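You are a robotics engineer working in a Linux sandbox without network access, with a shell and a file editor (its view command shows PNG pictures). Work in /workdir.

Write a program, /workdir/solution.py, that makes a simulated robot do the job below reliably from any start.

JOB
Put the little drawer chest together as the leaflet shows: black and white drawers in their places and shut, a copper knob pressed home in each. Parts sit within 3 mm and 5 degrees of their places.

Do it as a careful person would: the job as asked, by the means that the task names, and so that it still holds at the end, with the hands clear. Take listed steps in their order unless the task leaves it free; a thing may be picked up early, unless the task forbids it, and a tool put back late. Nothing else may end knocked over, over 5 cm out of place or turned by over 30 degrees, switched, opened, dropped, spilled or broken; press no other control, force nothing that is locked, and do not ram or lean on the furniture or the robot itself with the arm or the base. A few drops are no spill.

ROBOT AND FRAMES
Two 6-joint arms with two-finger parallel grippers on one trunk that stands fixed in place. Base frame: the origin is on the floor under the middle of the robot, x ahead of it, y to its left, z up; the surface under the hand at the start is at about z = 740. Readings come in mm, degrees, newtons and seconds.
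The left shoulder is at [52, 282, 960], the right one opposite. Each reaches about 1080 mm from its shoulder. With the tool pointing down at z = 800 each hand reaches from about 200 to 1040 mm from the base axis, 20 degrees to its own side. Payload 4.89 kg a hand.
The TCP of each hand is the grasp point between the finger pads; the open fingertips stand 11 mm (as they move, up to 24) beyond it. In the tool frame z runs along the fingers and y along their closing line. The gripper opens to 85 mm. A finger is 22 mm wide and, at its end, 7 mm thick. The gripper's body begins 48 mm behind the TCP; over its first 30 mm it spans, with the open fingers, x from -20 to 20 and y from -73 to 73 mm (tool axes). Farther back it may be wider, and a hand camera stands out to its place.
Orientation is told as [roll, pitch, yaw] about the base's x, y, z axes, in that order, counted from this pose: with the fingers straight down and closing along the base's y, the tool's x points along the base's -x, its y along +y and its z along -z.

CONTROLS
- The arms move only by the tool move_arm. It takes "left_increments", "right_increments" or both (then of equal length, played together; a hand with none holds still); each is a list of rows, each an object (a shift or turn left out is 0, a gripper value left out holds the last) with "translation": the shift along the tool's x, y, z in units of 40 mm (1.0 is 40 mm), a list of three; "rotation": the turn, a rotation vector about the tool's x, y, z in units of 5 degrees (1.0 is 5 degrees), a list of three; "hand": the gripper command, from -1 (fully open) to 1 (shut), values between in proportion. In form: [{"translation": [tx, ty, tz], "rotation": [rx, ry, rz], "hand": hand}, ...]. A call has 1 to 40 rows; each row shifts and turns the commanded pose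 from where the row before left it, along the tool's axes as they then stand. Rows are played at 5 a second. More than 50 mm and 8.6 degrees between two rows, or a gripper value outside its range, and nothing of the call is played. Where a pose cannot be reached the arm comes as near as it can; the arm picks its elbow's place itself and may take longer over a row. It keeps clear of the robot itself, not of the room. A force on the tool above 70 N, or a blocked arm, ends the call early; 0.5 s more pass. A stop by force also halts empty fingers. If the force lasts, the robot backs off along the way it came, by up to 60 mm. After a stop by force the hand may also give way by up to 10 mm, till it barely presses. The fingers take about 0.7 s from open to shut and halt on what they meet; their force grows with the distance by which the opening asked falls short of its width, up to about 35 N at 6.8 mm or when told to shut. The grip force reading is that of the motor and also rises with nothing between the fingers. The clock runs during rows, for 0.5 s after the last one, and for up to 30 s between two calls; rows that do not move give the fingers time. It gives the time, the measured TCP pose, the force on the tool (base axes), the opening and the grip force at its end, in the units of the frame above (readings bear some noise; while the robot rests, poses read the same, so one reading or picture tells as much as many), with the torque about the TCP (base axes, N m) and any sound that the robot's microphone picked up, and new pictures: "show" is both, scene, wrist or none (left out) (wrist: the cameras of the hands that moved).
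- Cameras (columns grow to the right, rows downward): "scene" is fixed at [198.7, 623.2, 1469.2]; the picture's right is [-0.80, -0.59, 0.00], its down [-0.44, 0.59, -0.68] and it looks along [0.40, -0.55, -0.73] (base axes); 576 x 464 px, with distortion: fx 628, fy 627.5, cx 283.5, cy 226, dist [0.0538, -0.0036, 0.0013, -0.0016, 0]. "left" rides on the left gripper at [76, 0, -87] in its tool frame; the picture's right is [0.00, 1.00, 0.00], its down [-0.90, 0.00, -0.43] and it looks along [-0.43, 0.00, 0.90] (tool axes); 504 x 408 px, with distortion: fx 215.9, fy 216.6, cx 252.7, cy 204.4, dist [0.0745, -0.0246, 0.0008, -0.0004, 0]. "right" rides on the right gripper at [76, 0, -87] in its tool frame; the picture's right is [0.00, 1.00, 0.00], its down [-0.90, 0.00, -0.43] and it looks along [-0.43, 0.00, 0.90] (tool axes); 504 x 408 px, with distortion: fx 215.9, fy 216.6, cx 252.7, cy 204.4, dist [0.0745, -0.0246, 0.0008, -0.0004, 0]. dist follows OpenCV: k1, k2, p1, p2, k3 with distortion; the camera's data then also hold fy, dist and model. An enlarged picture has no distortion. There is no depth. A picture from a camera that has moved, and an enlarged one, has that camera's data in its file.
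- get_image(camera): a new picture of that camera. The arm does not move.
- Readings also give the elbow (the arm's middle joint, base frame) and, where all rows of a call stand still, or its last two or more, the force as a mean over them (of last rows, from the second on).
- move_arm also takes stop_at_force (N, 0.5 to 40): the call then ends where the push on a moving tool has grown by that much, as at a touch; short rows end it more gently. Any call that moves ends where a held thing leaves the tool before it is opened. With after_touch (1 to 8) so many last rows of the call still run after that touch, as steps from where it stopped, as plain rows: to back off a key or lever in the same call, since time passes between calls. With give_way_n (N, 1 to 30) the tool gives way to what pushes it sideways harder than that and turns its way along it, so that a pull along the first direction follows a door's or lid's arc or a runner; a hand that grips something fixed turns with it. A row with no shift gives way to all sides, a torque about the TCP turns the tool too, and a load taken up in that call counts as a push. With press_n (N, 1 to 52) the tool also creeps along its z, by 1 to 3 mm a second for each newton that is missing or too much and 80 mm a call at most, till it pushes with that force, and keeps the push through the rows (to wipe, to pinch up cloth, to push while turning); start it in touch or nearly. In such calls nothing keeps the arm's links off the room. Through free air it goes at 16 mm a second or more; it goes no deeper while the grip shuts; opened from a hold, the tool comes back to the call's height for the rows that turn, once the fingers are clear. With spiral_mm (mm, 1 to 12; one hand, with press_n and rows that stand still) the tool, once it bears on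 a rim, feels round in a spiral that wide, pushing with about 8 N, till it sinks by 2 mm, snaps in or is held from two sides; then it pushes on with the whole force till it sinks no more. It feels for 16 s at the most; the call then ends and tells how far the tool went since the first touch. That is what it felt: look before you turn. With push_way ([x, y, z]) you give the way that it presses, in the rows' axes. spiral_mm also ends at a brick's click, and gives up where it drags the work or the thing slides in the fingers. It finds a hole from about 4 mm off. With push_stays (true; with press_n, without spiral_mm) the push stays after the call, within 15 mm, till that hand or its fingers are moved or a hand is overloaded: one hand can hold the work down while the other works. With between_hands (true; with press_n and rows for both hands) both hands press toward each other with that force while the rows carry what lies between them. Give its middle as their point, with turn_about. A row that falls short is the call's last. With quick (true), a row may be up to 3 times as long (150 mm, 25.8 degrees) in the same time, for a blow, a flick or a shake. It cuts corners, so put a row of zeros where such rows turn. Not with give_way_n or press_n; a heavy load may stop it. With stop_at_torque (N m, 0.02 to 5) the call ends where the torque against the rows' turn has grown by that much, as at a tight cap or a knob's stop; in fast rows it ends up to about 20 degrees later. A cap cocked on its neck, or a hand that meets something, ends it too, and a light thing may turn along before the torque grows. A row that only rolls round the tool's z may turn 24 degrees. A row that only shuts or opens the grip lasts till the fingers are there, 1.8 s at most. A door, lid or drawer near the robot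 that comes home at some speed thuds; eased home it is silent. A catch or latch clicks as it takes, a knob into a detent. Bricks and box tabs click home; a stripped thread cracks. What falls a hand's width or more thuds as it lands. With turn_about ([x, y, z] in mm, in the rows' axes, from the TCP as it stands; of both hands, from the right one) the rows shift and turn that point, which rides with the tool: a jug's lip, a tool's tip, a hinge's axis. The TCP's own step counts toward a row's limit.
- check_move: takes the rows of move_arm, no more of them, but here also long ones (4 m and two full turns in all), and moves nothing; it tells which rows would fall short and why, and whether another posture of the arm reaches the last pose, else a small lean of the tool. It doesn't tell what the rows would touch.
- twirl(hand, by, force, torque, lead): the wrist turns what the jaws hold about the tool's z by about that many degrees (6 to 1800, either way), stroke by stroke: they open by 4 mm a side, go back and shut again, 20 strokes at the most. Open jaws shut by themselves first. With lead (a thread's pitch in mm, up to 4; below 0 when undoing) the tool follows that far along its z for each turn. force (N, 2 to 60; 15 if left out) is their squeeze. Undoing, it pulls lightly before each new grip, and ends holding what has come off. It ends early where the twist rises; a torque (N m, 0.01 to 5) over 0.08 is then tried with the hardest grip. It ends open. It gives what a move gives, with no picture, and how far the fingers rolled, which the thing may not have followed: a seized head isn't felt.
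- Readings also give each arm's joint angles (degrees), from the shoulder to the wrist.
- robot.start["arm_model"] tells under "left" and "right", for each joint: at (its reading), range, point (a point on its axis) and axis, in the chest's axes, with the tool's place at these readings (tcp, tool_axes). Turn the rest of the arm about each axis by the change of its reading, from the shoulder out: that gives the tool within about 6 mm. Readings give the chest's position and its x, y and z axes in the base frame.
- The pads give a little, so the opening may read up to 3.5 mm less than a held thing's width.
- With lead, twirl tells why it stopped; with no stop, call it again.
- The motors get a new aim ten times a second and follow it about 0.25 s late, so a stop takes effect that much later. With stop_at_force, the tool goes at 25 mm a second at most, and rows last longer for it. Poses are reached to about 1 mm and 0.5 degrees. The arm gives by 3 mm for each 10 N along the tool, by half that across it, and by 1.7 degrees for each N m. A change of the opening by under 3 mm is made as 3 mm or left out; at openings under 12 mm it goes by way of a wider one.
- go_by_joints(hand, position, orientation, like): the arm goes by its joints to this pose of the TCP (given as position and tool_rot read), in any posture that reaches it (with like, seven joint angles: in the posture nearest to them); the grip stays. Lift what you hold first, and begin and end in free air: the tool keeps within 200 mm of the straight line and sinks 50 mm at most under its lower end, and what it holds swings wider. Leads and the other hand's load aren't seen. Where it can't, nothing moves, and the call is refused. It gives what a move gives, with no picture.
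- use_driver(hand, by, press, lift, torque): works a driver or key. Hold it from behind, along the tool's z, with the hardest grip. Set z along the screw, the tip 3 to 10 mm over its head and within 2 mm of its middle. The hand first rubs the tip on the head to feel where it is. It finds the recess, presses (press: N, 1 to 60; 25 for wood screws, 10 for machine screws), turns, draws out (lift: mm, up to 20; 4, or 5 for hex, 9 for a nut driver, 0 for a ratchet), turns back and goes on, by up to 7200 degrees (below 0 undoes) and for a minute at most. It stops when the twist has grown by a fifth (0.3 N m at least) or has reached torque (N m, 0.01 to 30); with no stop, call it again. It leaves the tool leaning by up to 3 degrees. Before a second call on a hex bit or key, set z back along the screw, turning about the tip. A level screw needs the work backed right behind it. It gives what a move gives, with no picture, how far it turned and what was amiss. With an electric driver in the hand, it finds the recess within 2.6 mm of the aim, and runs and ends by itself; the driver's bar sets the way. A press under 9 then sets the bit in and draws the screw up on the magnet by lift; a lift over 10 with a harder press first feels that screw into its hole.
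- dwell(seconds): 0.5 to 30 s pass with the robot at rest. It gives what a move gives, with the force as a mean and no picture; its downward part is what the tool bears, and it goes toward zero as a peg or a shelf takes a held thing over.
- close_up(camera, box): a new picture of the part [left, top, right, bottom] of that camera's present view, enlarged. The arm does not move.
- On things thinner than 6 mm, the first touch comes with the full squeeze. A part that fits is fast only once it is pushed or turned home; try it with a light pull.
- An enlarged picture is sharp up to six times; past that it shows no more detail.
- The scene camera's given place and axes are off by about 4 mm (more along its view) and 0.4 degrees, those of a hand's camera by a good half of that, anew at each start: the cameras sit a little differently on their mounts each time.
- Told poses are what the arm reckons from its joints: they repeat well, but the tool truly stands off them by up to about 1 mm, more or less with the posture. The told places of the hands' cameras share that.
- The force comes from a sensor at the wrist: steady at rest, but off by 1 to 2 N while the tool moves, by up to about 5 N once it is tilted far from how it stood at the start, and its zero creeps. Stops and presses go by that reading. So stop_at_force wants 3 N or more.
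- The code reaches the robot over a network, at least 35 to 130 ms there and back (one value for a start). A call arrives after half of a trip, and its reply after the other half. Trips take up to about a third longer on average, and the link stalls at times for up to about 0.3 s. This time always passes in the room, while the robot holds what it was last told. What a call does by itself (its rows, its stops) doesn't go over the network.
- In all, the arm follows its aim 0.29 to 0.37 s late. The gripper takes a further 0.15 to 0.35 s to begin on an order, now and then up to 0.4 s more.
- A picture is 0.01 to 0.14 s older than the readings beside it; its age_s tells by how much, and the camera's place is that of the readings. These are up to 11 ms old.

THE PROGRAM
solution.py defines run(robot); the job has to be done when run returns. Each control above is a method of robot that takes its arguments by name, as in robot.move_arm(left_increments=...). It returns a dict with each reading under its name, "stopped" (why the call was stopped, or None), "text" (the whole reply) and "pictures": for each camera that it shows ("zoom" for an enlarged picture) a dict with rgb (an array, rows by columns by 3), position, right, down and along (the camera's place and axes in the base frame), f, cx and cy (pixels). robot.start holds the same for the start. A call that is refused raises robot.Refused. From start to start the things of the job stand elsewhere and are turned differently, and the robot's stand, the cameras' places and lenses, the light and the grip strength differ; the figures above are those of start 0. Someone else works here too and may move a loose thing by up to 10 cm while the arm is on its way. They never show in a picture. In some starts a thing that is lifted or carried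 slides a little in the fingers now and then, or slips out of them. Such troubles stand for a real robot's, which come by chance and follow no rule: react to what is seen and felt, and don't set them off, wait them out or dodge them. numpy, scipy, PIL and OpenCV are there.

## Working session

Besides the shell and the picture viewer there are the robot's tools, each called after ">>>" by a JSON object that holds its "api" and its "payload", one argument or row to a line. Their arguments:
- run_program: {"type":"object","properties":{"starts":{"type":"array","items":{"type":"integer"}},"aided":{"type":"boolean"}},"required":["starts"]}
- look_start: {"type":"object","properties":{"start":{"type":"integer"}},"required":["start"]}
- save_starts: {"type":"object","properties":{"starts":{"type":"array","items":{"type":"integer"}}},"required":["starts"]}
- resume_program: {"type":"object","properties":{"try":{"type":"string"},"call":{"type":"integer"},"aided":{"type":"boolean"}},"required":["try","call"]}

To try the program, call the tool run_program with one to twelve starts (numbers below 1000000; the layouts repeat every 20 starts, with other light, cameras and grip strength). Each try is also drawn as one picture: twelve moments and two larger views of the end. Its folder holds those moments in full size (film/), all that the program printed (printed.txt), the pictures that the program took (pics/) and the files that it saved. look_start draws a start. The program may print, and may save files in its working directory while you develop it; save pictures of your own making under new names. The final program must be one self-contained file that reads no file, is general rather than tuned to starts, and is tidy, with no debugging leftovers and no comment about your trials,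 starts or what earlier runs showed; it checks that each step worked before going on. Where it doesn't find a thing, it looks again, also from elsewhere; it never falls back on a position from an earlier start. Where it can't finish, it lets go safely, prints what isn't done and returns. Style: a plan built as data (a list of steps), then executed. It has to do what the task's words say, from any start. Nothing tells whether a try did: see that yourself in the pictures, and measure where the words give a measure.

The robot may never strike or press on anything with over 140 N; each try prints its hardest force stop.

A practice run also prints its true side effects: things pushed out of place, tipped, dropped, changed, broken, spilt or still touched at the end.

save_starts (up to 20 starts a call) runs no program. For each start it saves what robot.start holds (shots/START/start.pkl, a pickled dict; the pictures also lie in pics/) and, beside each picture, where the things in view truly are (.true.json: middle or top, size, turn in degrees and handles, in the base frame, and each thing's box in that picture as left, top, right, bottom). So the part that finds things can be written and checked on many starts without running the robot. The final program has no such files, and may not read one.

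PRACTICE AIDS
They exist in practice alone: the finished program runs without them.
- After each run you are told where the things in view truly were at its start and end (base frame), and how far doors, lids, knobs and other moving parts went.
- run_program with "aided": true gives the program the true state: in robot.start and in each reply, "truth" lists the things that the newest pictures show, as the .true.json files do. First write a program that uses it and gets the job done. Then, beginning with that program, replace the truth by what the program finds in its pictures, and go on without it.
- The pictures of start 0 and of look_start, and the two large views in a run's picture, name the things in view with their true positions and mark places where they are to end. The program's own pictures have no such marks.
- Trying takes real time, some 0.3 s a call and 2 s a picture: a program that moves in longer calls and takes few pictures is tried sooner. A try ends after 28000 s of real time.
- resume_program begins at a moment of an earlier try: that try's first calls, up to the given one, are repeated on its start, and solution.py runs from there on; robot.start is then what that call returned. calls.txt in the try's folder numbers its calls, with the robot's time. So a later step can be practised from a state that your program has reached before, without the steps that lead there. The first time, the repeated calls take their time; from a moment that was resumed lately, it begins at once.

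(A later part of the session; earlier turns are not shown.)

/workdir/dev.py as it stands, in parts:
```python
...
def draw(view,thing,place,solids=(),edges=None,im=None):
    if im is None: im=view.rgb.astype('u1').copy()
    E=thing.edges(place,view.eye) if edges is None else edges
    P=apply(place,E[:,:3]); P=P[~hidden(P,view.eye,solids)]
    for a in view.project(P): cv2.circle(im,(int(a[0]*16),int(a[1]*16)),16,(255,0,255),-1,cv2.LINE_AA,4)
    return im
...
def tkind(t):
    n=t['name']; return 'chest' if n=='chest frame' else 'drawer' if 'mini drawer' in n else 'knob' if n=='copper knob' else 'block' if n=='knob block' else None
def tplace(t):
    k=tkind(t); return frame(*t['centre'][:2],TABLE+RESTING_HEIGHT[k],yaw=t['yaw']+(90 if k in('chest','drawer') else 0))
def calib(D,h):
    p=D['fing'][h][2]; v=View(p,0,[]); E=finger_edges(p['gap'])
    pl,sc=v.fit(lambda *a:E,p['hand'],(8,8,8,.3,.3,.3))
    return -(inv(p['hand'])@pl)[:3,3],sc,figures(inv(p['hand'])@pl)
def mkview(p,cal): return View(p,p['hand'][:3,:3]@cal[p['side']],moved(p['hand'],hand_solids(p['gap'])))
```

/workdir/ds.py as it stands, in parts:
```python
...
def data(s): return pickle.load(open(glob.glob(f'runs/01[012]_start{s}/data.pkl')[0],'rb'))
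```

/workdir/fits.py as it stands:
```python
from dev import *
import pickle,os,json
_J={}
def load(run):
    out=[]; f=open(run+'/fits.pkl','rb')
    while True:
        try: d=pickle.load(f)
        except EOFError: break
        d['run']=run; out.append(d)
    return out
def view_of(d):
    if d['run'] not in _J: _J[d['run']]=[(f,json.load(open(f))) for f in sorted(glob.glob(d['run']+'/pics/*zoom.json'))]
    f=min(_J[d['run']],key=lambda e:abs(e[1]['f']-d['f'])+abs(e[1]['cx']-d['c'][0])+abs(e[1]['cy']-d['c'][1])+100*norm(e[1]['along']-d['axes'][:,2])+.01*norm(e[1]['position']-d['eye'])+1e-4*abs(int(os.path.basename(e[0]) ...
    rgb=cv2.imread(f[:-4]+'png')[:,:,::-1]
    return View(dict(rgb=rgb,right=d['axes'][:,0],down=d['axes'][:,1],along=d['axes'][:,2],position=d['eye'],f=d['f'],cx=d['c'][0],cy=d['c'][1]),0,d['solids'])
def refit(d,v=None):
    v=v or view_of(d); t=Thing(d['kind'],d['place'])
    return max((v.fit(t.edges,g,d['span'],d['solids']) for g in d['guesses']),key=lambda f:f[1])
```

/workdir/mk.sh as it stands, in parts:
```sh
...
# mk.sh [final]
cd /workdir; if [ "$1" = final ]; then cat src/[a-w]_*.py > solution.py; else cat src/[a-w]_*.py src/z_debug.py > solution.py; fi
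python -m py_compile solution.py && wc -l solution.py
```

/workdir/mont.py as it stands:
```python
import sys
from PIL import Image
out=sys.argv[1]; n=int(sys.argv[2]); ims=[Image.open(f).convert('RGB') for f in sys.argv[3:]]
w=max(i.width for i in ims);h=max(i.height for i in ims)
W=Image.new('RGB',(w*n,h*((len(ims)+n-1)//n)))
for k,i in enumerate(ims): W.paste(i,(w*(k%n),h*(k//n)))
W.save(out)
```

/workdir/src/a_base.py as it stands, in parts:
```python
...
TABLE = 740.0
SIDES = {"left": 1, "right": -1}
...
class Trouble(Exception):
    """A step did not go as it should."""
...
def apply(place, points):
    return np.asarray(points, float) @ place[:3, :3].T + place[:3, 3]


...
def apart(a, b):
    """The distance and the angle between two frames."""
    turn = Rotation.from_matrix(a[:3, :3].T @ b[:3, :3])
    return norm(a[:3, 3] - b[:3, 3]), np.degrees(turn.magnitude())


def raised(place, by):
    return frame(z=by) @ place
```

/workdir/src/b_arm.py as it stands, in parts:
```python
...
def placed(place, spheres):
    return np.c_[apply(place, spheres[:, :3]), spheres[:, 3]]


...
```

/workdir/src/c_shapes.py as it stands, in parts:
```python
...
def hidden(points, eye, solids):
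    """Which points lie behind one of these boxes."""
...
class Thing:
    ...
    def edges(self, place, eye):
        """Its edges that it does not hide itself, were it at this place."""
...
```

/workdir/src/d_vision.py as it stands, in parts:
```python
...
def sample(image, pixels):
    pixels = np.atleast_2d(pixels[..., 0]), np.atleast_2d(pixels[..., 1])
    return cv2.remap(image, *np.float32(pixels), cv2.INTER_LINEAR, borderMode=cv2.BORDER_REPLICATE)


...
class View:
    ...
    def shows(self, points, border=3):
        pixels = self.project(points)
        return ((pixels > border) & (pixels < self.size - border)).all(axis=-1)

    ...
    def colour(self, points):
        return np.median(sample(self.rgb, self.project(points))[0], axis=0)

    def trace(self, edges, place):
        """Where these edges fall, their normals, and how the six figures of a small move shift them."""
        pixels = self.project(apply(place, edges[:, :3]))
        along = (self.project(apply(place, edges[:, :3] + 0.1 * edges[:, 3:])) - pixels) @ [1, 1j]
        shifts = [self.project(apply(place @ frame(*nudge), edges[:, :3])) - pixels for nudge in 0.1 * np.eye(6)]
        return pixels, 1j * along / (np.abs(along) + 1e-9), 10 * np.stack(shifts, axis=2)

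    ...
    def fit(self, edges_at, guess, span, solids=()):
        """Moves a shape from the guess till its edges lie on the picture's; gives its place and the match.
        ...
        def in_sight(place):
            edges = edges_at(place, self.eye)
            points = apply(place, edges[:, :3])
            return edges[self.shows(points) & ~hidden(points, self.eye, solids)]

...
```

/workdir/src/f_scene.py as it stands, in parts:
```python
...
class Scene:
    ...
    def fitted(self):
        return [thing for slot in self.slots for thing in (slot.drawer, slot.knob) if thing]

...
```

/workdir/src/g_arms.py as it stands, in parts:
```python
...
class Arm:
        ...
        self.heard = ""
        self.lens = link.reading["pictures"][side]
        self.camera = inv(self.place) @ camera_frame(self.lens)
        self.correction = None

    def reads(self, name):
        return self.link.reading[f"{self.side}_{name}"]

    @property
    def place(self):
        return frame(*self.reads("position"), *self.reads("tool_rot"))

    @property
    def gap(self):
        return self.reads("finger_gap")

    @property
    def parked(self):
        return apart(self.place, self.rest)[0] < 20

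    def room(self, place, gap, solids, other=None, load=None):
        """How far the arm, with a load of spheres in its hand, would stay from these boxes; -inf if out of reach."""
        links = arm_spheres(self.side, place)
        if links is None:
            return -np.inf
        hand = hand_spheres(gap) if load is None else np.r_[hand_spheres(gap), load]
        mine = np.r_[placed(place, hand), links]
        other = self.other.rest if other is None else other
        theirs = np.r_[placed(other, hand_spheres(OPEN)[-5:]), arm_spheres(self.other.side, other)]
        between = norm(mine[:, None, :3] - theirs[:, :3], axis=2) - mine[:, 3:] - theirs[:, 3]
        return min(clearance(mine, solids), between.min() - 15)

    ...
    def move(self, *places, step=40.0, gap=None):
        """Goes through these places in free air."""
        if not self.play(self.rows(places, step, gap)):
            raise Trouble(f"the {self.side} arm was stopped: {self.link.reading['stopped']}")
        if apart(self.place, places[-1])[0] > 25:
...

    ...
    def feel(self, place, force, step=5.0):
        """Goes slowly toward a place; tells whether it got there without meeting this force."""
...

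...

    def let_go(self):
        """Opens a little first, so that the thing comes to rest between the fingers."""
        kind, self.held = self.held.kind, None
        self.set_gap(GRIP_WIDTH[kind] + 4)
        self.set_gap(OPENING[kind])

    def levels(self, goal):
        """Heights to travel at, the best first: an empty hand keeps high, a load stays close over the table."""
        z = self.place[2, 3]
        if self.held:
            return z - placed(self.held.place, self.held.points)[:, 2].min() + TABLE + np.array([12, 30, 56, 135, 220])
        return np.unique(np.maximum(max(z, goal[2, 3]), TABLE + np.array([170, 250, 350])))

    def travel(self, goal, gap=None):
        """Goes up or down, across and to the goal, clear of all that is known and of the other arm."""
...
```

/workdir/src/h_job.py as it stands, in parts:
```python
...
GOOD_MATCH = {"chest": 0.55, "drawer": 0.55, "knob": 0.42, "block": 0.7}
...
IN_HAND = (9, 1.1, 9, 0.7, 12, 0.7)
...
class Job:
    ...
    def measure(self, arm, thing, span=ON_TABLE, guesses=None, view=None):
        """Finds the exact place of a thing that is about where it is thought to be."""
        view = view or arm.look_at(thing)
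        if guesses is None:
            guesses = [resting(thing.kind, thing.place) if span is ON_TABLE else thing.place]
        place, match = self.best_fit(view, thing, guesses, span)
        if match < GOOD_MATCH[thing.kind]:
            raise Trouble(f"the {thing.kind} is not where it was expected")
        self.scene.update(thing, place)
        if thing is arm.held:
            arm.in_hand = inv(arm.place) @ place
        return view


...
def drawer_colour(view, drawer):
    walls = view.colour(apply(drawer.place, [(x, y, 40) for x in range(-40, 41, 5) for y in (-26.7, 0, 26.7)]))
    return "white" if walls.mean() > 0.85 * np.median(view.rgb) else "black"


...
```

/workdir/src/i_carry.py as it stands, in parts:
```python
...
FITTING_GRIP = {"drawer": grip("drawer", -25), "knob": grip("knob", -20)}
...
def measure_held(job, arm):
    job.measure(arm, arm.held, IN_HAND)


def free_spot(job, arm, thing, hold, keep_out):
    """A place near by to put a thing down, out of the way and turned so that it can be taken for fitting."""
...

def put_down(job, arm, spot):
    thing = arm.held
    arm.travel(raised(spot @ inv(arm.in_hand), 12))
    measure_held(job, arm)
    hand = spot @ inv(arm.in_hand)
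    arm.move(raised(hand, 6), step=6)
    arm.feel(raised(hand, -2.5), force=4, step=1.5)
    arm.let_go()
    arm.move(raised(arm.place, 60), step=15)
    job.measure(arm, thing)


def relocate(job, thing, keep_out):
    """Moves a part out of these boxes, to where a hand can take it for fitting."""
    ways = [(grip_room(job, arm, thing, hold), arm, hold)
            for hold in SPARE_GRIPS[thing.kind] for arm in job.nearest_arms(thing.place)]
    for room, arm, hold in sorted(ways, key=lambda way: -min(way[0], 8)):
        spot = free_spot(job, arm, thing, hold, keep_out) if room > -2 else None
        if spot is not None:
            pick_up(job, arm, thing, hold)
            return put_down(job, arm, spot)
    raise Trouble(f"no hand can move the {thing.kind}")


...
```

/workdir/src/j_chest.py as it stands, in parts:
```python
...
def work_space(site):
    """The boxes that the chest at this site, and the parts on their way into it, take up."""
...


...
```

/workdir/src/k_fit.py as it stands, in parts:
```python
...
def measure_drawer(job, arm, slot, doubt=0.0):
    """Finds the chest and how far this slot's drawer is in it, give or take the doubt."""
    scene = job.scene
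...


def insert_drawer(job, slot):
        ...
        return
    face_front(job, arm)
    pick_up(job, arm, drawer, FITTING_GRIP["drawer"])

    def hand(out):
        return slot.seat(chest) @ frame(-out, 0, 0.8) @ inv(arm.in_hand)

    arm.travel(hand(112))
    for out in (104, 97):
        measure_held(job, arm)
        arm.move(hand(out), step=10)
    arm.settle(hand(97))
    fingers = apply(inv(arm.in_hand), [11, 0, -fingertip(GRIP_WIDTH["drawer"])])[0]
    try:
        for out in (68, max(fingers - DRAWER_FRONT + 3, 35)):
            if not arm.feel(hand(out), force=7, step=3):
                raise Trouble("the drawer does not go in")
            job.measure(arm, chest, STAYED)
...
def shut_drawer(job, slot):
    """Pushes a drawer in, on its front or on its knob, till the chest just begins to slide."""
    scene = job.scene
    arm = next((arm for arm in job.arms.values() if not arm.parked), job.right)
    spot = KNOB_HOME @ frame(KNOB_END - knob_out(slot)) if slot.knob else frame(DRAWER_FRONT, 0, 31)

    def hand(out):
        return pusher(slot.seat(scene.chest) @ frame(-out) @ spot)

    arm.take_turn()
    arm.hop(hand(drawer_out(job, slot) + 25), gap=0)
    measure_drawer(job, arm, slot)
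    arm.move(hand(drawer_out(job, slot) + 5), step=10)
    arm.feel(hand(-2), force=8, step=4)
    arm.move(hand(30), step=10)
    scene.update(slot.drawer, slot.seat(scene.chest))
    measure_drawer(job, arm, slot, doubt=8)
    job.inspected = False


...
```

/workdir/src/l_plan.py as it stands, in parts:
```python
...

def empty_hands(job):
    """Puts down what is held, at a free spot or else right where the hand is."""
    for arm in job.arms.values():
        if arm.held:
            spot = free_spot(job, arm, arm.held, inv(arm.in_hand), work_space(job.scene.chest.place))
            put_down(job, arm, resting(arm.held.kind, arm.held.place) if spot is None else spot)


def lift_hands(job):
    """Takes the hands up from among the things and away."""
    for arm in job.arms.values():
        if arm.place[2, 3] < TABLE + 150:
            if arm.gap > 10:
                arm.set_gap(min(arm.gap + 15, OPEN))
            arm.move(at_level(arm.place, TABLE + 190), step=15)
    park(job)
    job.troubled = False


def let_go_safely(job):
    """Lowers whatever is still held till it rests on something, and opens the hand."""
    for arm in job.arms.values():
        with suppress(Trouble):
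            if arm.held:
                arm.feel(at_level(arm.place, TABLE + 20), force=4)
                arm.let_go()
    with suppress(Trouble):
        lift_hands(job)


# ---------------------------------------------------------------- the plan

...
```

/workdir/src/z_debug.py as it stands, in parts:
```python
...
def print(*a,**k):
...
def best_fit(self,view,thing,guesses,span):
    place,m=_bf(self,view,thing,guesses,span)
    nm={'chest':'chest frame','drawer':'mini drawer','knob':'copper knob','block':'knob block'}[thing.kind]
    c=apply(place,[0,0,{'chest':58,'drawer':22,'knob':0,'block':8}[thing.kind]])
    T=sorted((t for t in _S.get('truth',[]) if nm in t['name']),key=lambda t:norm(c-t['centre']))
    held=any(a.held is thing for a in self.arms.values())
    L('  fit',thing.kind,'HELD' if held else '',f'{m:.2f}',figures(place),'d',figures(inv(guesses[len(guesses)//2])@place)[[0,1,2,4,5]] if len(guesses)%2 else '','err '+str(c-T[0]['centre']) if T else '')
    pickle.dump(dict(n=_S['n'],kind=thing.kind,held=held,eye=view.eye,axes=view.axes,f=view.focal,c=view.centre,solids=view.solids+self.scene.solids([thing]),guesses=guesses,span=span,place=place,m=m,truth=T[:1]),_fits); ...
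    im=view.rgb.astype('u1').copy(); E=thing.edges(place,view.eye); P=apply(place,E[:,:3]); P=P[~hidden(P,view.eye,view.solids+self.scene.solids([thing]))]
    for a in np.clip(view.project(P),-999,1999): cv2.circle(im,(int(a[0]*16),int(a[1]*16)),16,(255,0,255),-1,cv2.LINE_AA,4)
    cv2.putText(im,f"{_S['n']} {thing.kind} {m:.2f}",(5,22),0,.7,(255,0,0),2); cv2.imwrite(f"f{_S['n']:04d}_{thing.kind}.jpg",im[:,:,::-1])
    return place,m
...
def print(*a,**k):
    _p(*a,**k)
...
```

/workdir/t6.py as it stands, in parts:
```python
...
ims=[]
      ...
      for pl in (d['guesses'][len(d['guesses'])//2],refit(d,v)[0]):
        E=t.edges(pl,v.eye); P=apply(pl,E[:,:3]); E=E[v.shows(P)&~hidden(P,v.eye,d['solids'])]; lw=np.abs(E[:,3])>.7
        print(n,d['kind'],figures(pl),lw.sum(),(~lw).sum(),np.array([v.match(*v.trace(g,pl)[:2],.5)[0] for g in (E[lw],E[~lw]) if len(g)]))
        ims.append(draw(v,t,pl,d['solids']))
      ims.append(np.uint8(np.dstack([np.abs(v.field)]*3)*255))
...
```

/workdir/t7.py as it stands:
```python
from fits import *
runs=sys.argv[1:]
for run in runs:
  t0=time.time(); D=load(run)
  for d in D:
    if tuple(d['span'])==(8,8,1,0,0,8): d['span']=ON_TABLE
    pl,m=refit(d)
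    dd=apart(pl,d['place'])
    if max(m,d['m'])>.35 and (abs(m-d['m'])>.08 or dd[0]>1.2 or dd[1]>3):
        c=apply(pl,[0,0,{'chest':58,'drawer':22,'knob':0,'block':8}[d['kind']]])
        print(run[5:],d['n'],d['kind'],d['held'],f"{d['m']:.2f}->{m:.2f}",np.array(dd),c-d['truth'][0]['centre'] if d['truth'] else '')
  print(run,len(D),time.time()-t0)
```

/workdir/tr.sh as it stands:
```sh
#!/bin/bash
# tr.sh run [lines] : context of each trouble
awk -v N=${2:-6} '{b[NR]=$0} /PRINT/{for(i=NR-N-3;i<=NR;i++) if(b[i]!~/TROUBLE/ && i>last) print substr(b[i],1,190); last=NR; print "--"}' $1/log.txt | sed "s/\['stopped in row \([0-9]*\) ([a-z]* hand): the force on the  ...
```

```bash
cd /workdir; cat > bad.sh <<'E'
#!/bin/bash
python mont.py v/m.png 3 $(for r in "$@"; do grep -B1 "TROUBLE" $r/log.txt | grep " fit " | sed 's/^\[\([0-9]*\)\] *fit \([a-z]*\).*/\1 \2/' | while read n k; do printf "$r/f%04d_%s.jpg " $n $k; done; done | tr ' ' '\n' | head -9)
E
chmod +x bad.sh; ./tr.sh runs/018_start19 8 | head -50; sed -n 1,30p runs/018_start1/log.txt | grep "fit drawer" | cut -c1-120;  ./bad.sh runs/018_start19
```

```text
[39] fit knob 0.83 [ 470. 114.8 751. -0. -0. -119.6] d [ 1.3 -2. 1. -0. 0.3] err [1. 0.8 1. ]
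[41] mv l {'stop_at_force': 7} [468.8 112.4 770. ] [ 0. -24.8 60.7] F [0.2 0.5 1.7] gap 40.5 []
[42] fit knob 0.69 [ 470.2 114.7 751.1 -0. 0. -119.2] d [-0. 0.3 1.1 0. 0.3] err [1.2 0.7 1.1]
[45] fit knob HELD 0.61 [ 469.5 114.4 762.4 0. 0.1 -119.6] d [ 1. 0. 0.2 0.1 -0.3] err [0.5 0.4 1.4]
[45] put_down left [380. -65. 750. 0. 0. 0.] t 85.7
[48] fit knob HELD 0.61 [379.4 -64.5 761.6 0.2 -0.3 -0.2] d [ 0.1 0. 0.6 -0.1 -0.2] err [-0.6 -0.5 1.6]
[50] mv l {'stop_at_force': 4} [382.2 -65.7 769.5] [ 0. -24.6 -179.6] F [-0.1 0.9 -0.5] gap 20.0 STOP 7
[54] fit knob 0.71 [379. -65.7 750.8 -0. 0. 0.5] d [-1.7 -0.1 0.8 0. 0.7] err [-1. -0.7 0.8]
[54] guide_chest [580. 90. 740. 0. 0. 0.] t 104.0
[57] fit chest -0.06 [565. 94.9 738.5 0. -0. 6. ] d [-7.2 -2. -1.5 -0. -6.6] err [-71. 26.9 -1.5]
[57] PRINT stand the chest facing the robot: the chest is not where it was expected
--
[99] find_front t 196.8
[101] fit chest 0.83 [639.8 71.4 742.4 0. -0. 0.1] d [-0. -0.4 2.4 -0. -0.1] err [ 0.8 -0.6 2.4]
[101] insert_drawer bottom left t 199.9
[105] fit chest 0.67 [637.7 71.1 739.9 -0. 0. 0.2] d [-2.2 -0.2 -0.1 0. 0.2] err [-1.3 -0.9 -0.1]
[105] pick_up right drawer[ 568. -203.] [-21.4 0. 32.1 0. -25. 0. ] t 215.6
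[108] fit drawer 0.84 [ 567.5 -203. 740.4 -0. 0. 6.3] d [-0. 0.4 0.4 0. 0.1] err [-0.5 0. 0.4]
[110] mv r {'stop_at_force': 7} [ 546.7 -205.3 772.4] [ 0.1 -25.1 6.2] F [ 0.1 -0.3 0.9] gap 74.5 []
[111] fit drawer 0.77 [ 567.7 -202.8 740.3 -0. 0. 6.3] d [ 0.2 0.2 0.3 0. -0. ] err [-0.3 0.2 0.3]
[114] fit drawer HELD 0.69 [ 568. -203.2 752.2 -0.1 0. 6.2] d [ 0.9 -0. 0. 0.1 0. ] err [ 0. -0.1 0.2]
[116] fit drawer HELD 0.18 [544.3 100.5 766.9 0.2 16.1 0.6] d [23.2 -1.4 5.7 16.1 0.4] err [26.4 -1.5 26. ]
[116] PRINT put in the bottom left drawer: the drawer is not where it was expected
--
[116] empty_hands t 263.5
[116] put_down right [380. 110. 740. 0. 0. 0.] t 263.5
[118] fit drawer HELD 0.17 [379.5 111.7 746.9 0.2 -3.4 0.5] d [ -1.8 -0.1 -14. -2.6 0.2] err [-5.8 -0.4 6.8]
[118] PRINT put down what is held: the drawer is not where it was expected
--
[134] fit drawer 0.38 [382.6 132.9 739. -0. -0. 0.1] d err [ 2.6 23.9 -1. ]
[135] fit knob 0.56 [684.5 164. 749.8 0. -0. -18.1] d err [ 3.5 1. -0.2]
[140] fit chest 0.86 [640.4 72.3 741.5 -0. 0. 0.3] d err [1.4 0.3 1.5]
[141] fit knob 0.48 [725. -18. 750. 0. -0. 59.1] d err [ 3. 0. -0.]
[142] fit knob 0.59 [ 749.1 -151.3 749.7 -0. 0. 66. ] d err [ 3.1 -0.3 -0.3]
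[145] fit block 0.79 [ 693. -149.6 741.4 0. -0. -90.1] d 
[146] fit drawer 0.84 [500.1 -88.8 741.8 -0. -0. -0. ] d err [3.1 1.2 1.8]
[147] fit drawer 0.49 [382.6 109.8 740.5 -0. -0. 0.2] d err [2.6 0.8 0.5]
[148] fit knob 0.53 [383. -64.4 749.6 0. -0. 0.1] d err [ 3. 0.6 -0.4]
[158] fit drawer 0.83 [378.8 108.8 740.5 -0. 0. -0.1] d err [-1.2 -0.2 0.5]
[176] PRINT find the parts: not found: drawer
--
[10]   fit drawer  0.85 [437.7 297.5 741.3   0.   -0.   38.4] d  err [-0.3  0.5  1.3]
[11]   fit drawer  0.83 [608.5 216.1 741.4   0.   -0.  -21.9] d  err [-0.5  1.1  1.4]
[23]   fit drawer  0.84 [ 525.2 -105.3  741.1   -0.     0.    -5.8] d  err [0.2 0.7 1.1]
[28]   fit drawer  0.69 [ 473.6 -226.7  741.     0.    -0.    -6.9] d  err [-0.4  0.3  1. ]
[57]   fit drawer  0.84 [437.9 297.2 741.4   0.   -0.   38.4] d  err [-0.1  0.2  1.4]
[58]   fit drawer  0.72 [608.7 215.7 741.4   0.   -0.  -21.9] d  err [-0.3  0.7  1.4]
[89]   fit drawer  0.86 [ 525.2 -105.5  741.1   -0.     0.    -5.9] d  err [0.2 0.5 1.1]
```

View /workdir/v/m.png

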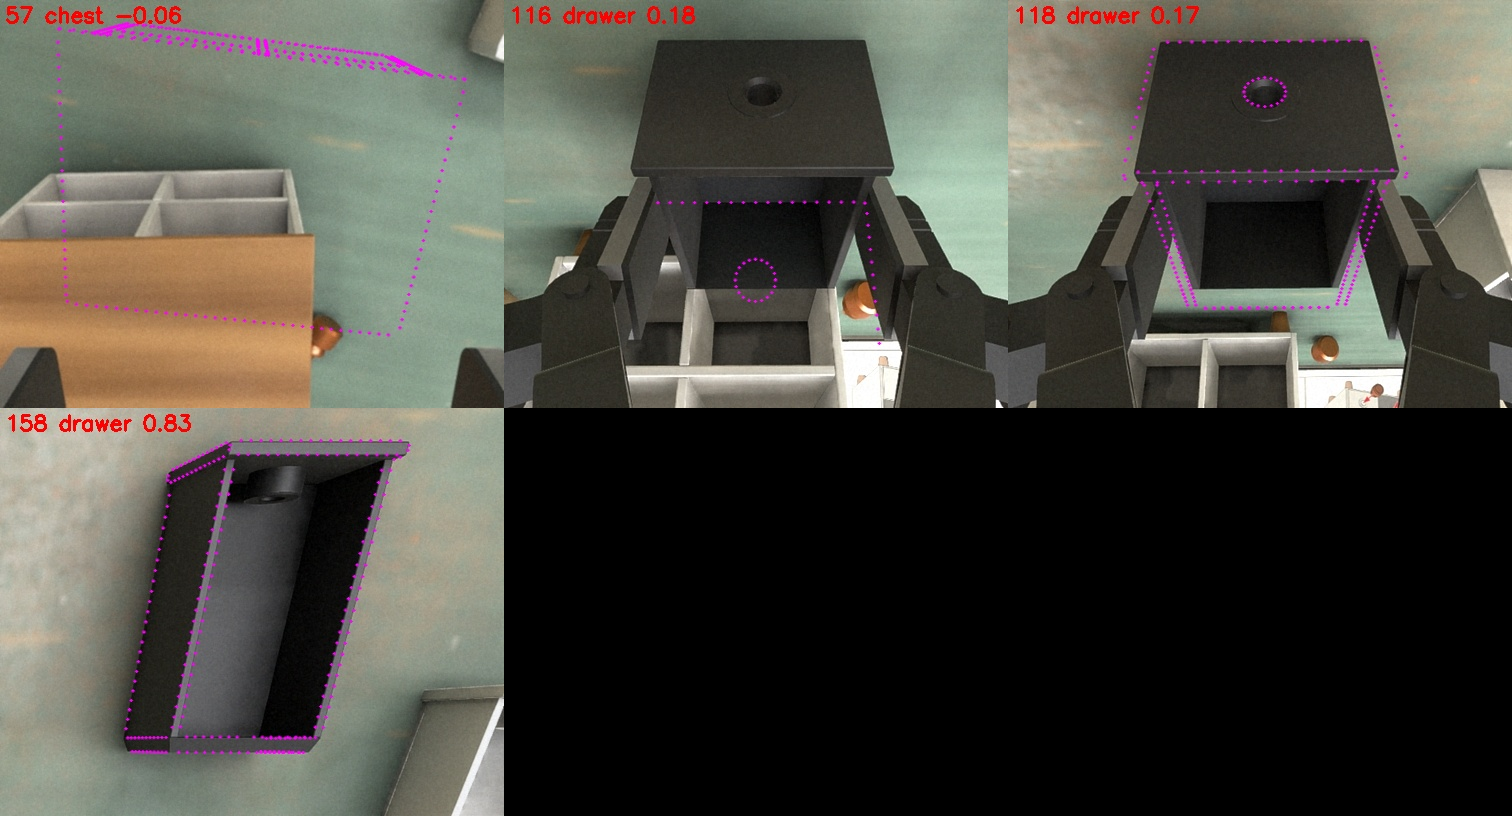

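```bash
cd /workdir && cat > t8.py <<'E'
from fits import *
for run in sys.argv[1:]:
  for d in load(run)[:40]:
    if d['kind']=='drawer' and len(d['guesses'])==2 and d['m']>.45:
        v=view_of(d); t=Thing('drawer',d['place'])
        c=v.colour(apply(t.place, [(x, y, 40) for x in range(-40, 41, 5) for y in (-26.7, 0, 26.7)]))
        print(d['n'],round(d['m'],2),d['truth'][0]['name'],c,np.median(v.rgb),drawer_colour(v,t))
E
python t8.py runs/018_start1 runs/018_start19; sed -n 130,176p runs/018_start19/log.txt | head -0; grep "fit drawer" runs/018_start19/log.txt | tail -7 | cut -c1-120; python t6.py 018_start19:147 018_start19:134
```

```text
10 0.85 black mini drawer [116.77 115.45 115.5 ] 167.0 black
11 0.83 white mini drawer [254.59 254.44 253.91] 162.0 white
23 0.84 white mini drawer [254.66 254.6  254.31] 137.0 white
28 0.69 black mini drawer [120.27 126.39 131.  ] 140.0 white
57 0.84 black mini drawer [105.   104.   103.62] 150.0 black
58 0.72 white mini drawer [254.69 254.81 254.79] 175.0 white
89 0.86 white mini drawer [254.5  253.51 249.38] 125.0 white
104 0.81 white mini drawer [254.82 254.76 254.76] 168.0 white
134 0.87 white mini drawer [254.47 254.53 254.41] 132.0 white
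149 0.82 white mini drawer [254.45 254.49 254.31] 165.0 white
10 0.91 white mini drawer [233.16 234.19 235.05] 130.0 white
11 0.74 black mini drawer [87.84 87.06 87.73] 141.0 black
24 0.83 white mini drawer [221.27 222.   219.61] 114.0 white
28 0.75 black mini drawer [96.65 96.64 98.62] 131.0 black
61 0.91 white mini drawer [229.97 231.98 232.18] 130.0 white
62 0.73 black mini drawer [88.27 88.19 88.59] 139.0 black
74 0.85 white mini drawer [232.04 231.11 229.  ] 119.0 white
79 0.76 black mini drawer [93.49 93.33 94.47] 126.0 black
[126]   fit drawer  0.86 [378.8 108.6 740.7  -0.    0.   -0. ] d [-0.7 -0.2  0.7  0.  -0.1] err [-1.2 -0.4  0.7]
[132]   fit drawer  0.92 [456.5 225.6 741.7   0.    0.   -5.3] d  err [3.5 1.6 1.7]
[133]   fit drawer  0.73 [550.3 350.  741.5  -0.   -0.   21. ] d  err [3.3 2.  1.5]
[134]   fit drawer  0.38 [382.6 132.9 739.   -0.   -0.    0.1] d  err [ 2.6 23.9 -1. ]
[146]   fit drawer  0.84 [500.1 -88.8 741.8  -0.   -0.   -0. ] d  err [3.1 1.2 1.8]
[147]   fit drawer  0.49 [382.6 109.8 740.5  -0.   -0.    0.2] d  err [2.6 0.8 0.5]
[158]   fit drawer  0.83 [378.8 108.8 740.5  -0.    0.   -0.1] d  err [-1.2 -0.2  0.5]
147 drawer [383.06 109.2  740.     0.     0.   180.  ] 100 154 [0.63 0.05]
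147 drawer [382.6  109.8  740.54  -0.    -0.     0.17] 101 139 [0.87 0.49]
134 drawer [382.61 134.24 740.     0.     0.   180.  ] 126 173 [0.28 0.22]
134 drawer [382.59 132.87 739.01  -0.    -0.     0.08] 126 143 [0.4  0.38]
```

View /workdir/v/m.png

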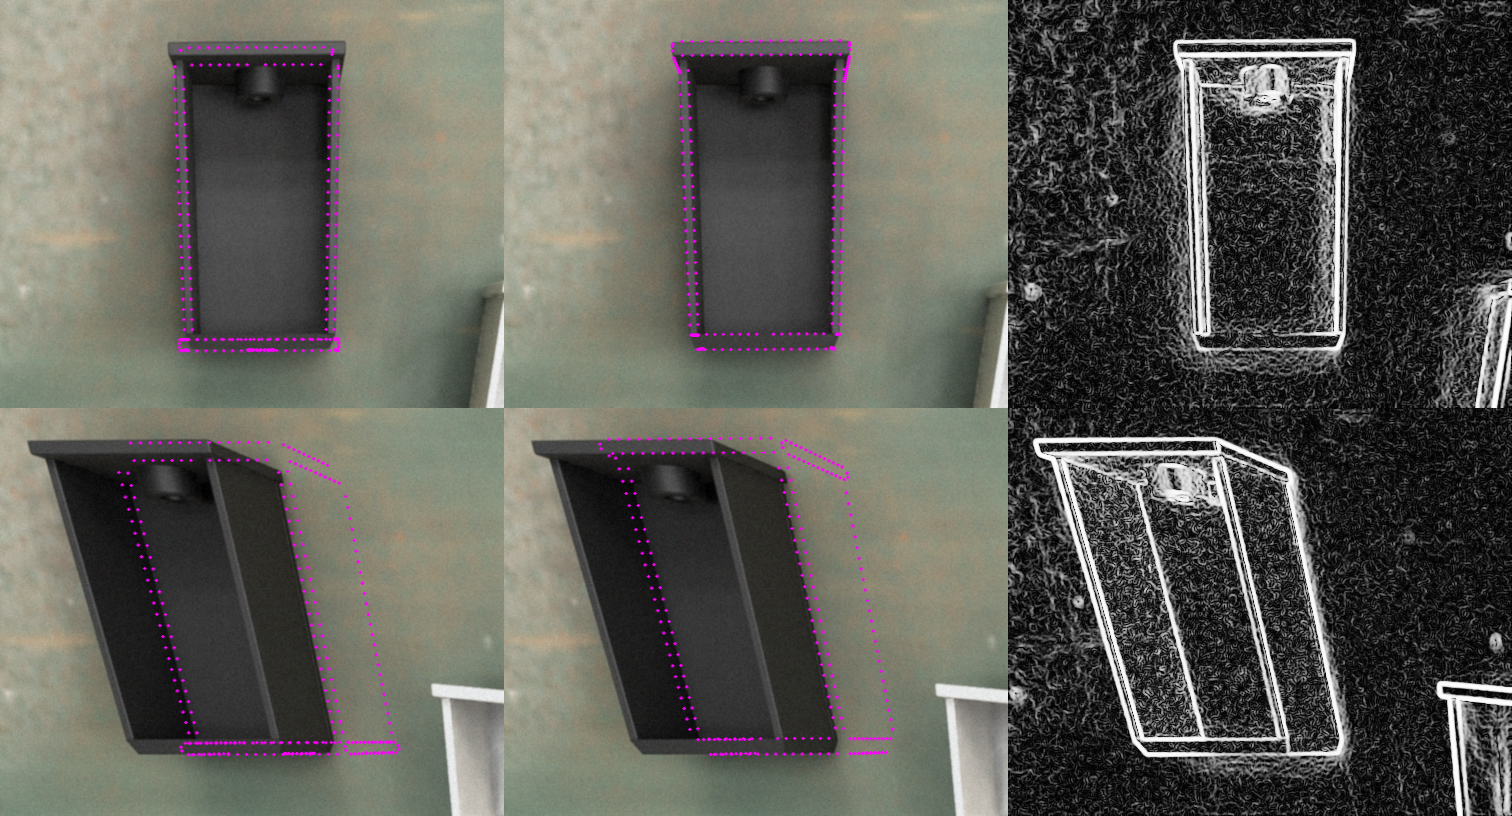

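```bash
cd /workdir && python - <<'E'
def sub(f,a,b):
    s=open(f).read(); assert s.count(a)==1,(f,a,s.count(a)); open(f,'w').write(s.replace(a,b))
sub('src/d_vision.py','''            return edges[self.shows(points) & ~hidden(points, self.eye, solids)]''','''            sight = edges[:, :3] - apply(inv(place), self.eye)
            end_on = np.abs((sight * edges[:, 3:]).sum(axis=1)) > 0.94 * norm(sight, axis=1)
            return edges[self.shows(points) & ~end_on & ~hidden(points, self.eye, solids)]''')
E
cat > t8.py <<'E'
from fits import *
R={'black':[],'white':[]}
pts=[(x,y,40) for x in range(-40,41,5) for y in range(-24,25,6)]
def rec(v,pl,name):
    c=v.colour(apply(pl,pts)).mean(); r=v.colour(apply(pl,[(x,y,40) for x in range(-40,41,5) for y in (-26.7,26.7)])).mean(); R[name.split()[0]].append((c,r,np.median(v.rgb)))
for run in glob.glob('runs/01[678]*'):
  for d in load(run):
    if d['kind']=='drawer' and len(d['guesses'])==2 and d['m']>.55: rec(view_of(d),d['place'],d['truth'][0]['name'])
S=[]
for s in range(100,120):
    D=data(s); cal={h:calib(D,h)[0] for h in SIDES}
    for p in D['zoom']:
        if tkind(p['thing'])=='drawer':
            v=mkview(p,cal); t=Thing('drawer',tplace(p['thing'])); pl,m=v.fit(t.edges,t.place,(9,9,2,0,0,7),v.solids); S.append(m)
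            if m>.55: rec(v,pl,p['thing']['name'])
print(np.sort(S)[:12])
for k,a in R.items():
    a=np.array(a); b=np.c_[a,a[:,0]/a[:,2],a[:,1]/a[:,2]]; print(k,len(a),b.min(0),b.max(0))
E
python t8.py & python t7.py runs/018_start19 | grep -v "180\.\|179\."; wait
```

```text
018_start19 63 knob False 0.54->0.66 [0.02 0.02] [ 3.47  0.68 -0.25]
018_start19 75 knob False 0.52->0.62 [0.08 0.09] [ 3.08  0.89 -0.3 ]
018_start19 114 drawer True 0.69->0.54 [0.02 0.01] [ 0.03 -0.12  0.19]
018_start19 116 drawer True 0.18->0.66 [34.15 16.17] [-0.95 -0.23  0.19]
018_start19 135 knob False 0.56->0.65 [0.05 0.08] [ 3.57  1.05 -0.22]
018_start19 141 knob False 0.48->0.57 [0.02 0.04] [ 2.99  0.02 -0.03]
018_start19 147 drawer False 0.49->0.75 [0.04 0.02] [2.6  0.82 0.5 ]
018_start19 148 knob False 0.53->0.62 [0.07 0.08] [ 3.05  0.67 -0.3 ]
runs/018_start19 53 28.336248636245728
[0.56 0.62 0.63 0.64 0.65 0.66 0.66 0.66 0.68 0.7  0.7  0.71]
black 100 [ 16.6   64.71 104.     0.12   0.55] [ 90.13 152.41 200.     0.58   0.95]
white 111 [145.12 208.58 112.     1.02   1.24] [238.17 255.   206.     1.53   2.09]
```

```bash
cd /workdir && python - <<'E'
def sub(f,a,b):
    s=open(f).read(); assert s.count(a)==1,(f,a,s.count(a)); open(f,'w').write(s.replace(a,b))
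sub('src/h_job.py','''    walls = view.colour(apply(drawer.place, [(x, y, 40) for x in range(-40, 41, 5) for y in (-26.7, 0, 26.7)]))
    return "white" if walls.mean() > 0.85 * np.median(view.rgb) else "black"''','''    inside = view.colour(apply(drawer.place, [(x, y, 40) for x in range(-40, 41, 5) for y in range(-24, 25, 6)]))
    return "white" if inside.mean() > 0.8 * np.median(view.rgb) else "black"''')
s=open('t6.py').read()
s=s.replace("E=E[v.shows(P)&~hidden(P,v.eye,d['solids'])];","sg=E[:,:3]-apply(inv(pl),v.eye); E=E[v.shows(P)&~hidden(P,v.eye,d['solids'])&(np.abs((sg*E[:,3:]).sum(1))<.94*norm(sg,axis=1))];")
s=s.replace("ims.append(draw(v,t,pl,d['solids']))","""im=v.rgb.astype('u1').copy(); px,nm,_=v.trace(E,pl); f=cv2.GaussianBlur(np.dstack([v.field.real,v.field.imag]).astype('f4'),(0,0),.5); q=((sample(f,px)@[1,1j])*np.conj(nm**2)).real[0]
        for a,w in zip(px,q): cv2.circle(im,(int(a[0]*16),int(a[1]*16)),24,(0,255,0) if w>.4 else (255,0,0),-1,cv2.LINE_AA,4)
        ims.append(im)""")
open('t6.py','w').write(s)
E
python t6.py 018_start19:114 018_start19:105
```

```text
114 drawer [ 567.11 -203.21  752.15    0.05   -0.05    6.2 ] 52 111 [0.5 0.4]
114 drawer [ 568.02 -203.15  752.19   -0.06    0.02    6.23] 50 111 [0.54 0.69]
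105 chest [639.84  71.4  740.     0.     0.     0.06] 36 367 [0.65 0.55]
105 chest [637.65  71.14 739.9   -0.     0.     0.2 ] 36 364 [0.69 0.84]
```

View /workdir/v/m.png

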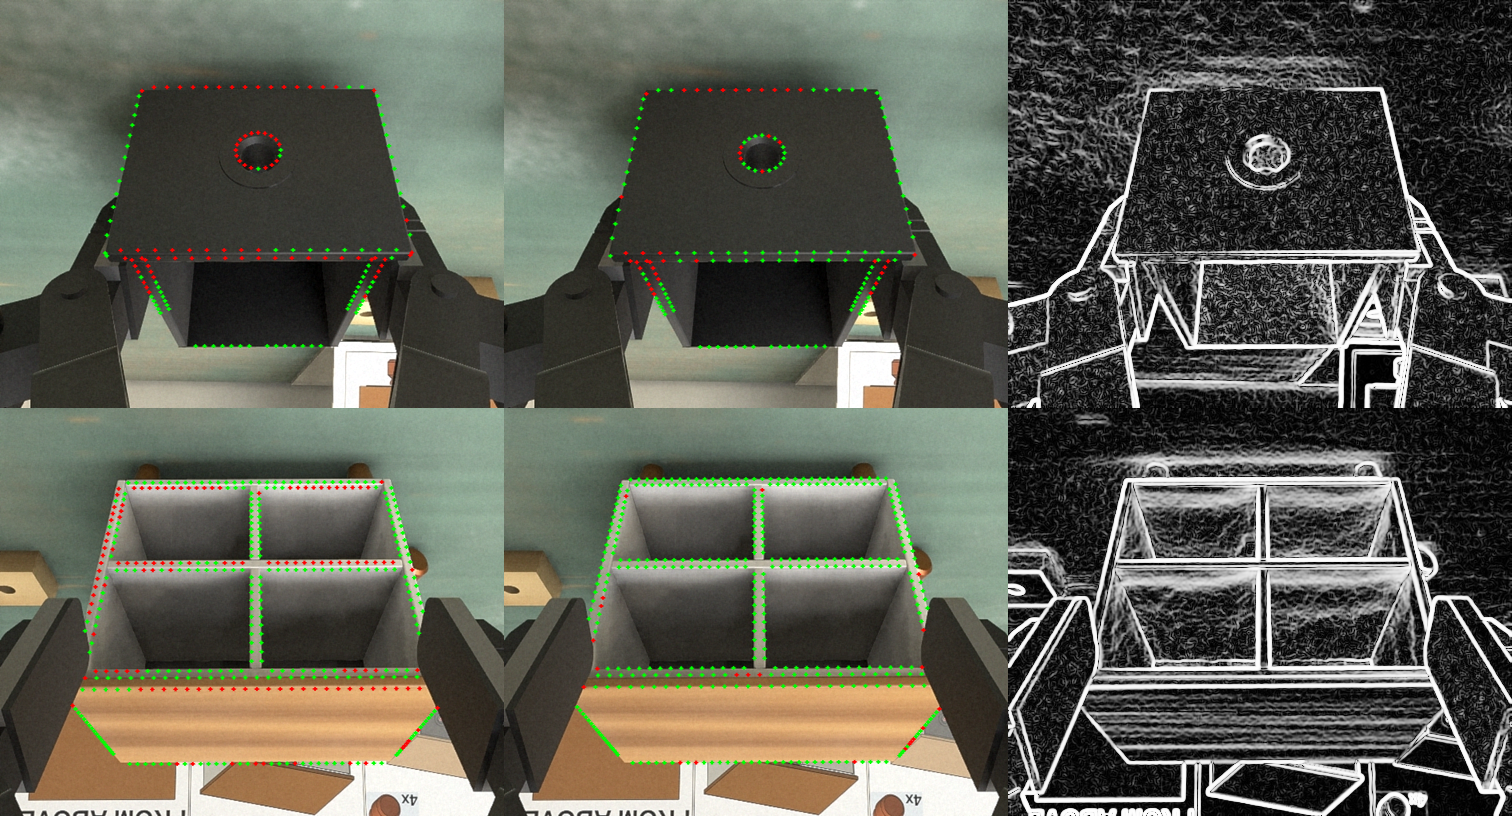

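```bash
cd /workdir && python - <<'E'
def sub(f,a,b):
    s=open(f).read(); assert s.count(a)==1,(f,a,s.count(a)); open(f,'w').write(s.replace(a,b))
sub('src/d_vision.py','> 0.94 *','> 0.965 *')
sub('src/h_job.py','''        if match < GOOD_MATCH[thing.kind]:
            raise''','''        if match < 0.8 * GOOD_MATCH[thing.kind]:
            raise''')
sub('src/i_carry.py','''    job.measure(arm, arm.held, IN_HAND)
''','''    """Finds how the held thing sits in the fingers, also if it has slid down."""
    job.measure(arm, arm.held, IN_HAND, [raised(arm.held.place, -slide) for slide in (0, 10, 20)])


def check_grip(job, arm):
    """Makes sure that the held thing still sits well enough to be fitted."""
    measure_held(job, arm)
    kind = arm.held.kind
    shift, turn = apart(inv(arm.in_hand), FITTING_GRIP[kind])
    if shift > {"drawer": 12, "knob": 5}[kind] or turn > 8:
        raise Trouble(f"the {kind} has slid in the fingers")
''')
s=open('src/i_carry.py').read()
a=s.index('def put_down('); b=s.index('def relocate(')
s=s[:a]+'''def put_down(job, arm, spot):
    thing = arm.held
    arm.travel(raised(spot @ inv(arm.in_hand), 12))
    measure_held(job, arm)
    arm.move(raised(spot @ inv(arm.in_hand), 6), step=6)
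    arm.set_down()
    arm.move(raised(arm.place, 60), step=15)
    job.measure(arm, thing)


'''+s[b:]
open('src/i_carry.py','w').write(s)
sub('src/g_arms.py','''    def let_go(self):
        """Opens a little first, so that the thing comes to rest between the fingers."""
        kind, self.held''','''    def set_down(self):
        """Lowers the held thing till it rests. Opens a little first, so that it comes to rest between the fingers."""
        self.feel(raised(self.place, -self.load_height - 2.5), force=4, step=2)
        kind, self.held''')
sub('src/g_arms.py','''    def room(self''','''    @property
    def load_height(self):
        return placed(self.held.place, self.held.points)[:, 2].min() - TABLE

    def room(self''')
sub('src/g_arms.py','''z - placed(self.held.place, self.held.points)[:, 2].min() + TABLE + np''','z - self.load_height + np')
s=open('src/l_plan.py').read()
a=s.index('def empty_hands('); b=s.index('def lift_hands(')
s=s[:a]+'''def empty_hands(job):
    """Puts what is held down at a free spot; where that fails, right under the hand."""
    for arm in job.arms.values():
        if arm.held:
            with suppress(Trouble):
                measure_held(job, arm)
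                spot = free_spot(job, arm, arm.held, inv(arm.in_hand), work_space(job.scene.chest.place))
                if spot is not None and arm.load_height > 3:
                    put_down(job, arm, spot)
        if arm.held:
            arm.set_down()


'''+s[b:]
a=s.index('def let_go_safely('); b=s.index('# ---------------------------------------------------------------- the plan')
s=s[:a]+s[b:]
s=s.replace('''            let_go_safely(job)
''','''            for tidy_up in (empty_hands, lift_hands):
                with suppress(Trouble):
                    tidy_up(job)
''')
open('src/l_plan.py','w').write(s)
s=open('src/k_fit.py').read()
s=s.replace('''    for out in (104, 97):
        measure_held(job, arm)''','''    for out in (104, 97):
        check_grip(job, arm)''').replace('''        measure_drawer(job, arm, slot)
        measure_held(job, arm)
        arm.move(hand(out), step=5)''','''        measure_drawer(job, arm, slot)
        check_grip(job, arm)
        arm.move(hand(out), step=5)''')
open('src/k_fit.py','w').write(s)
sub('src/z_debug.py',"guesses[len(guesses)//2])","guesses[0 if held else len(guesses)//2])")
E
./mk.sh
```

```text
1522 solution.py
```

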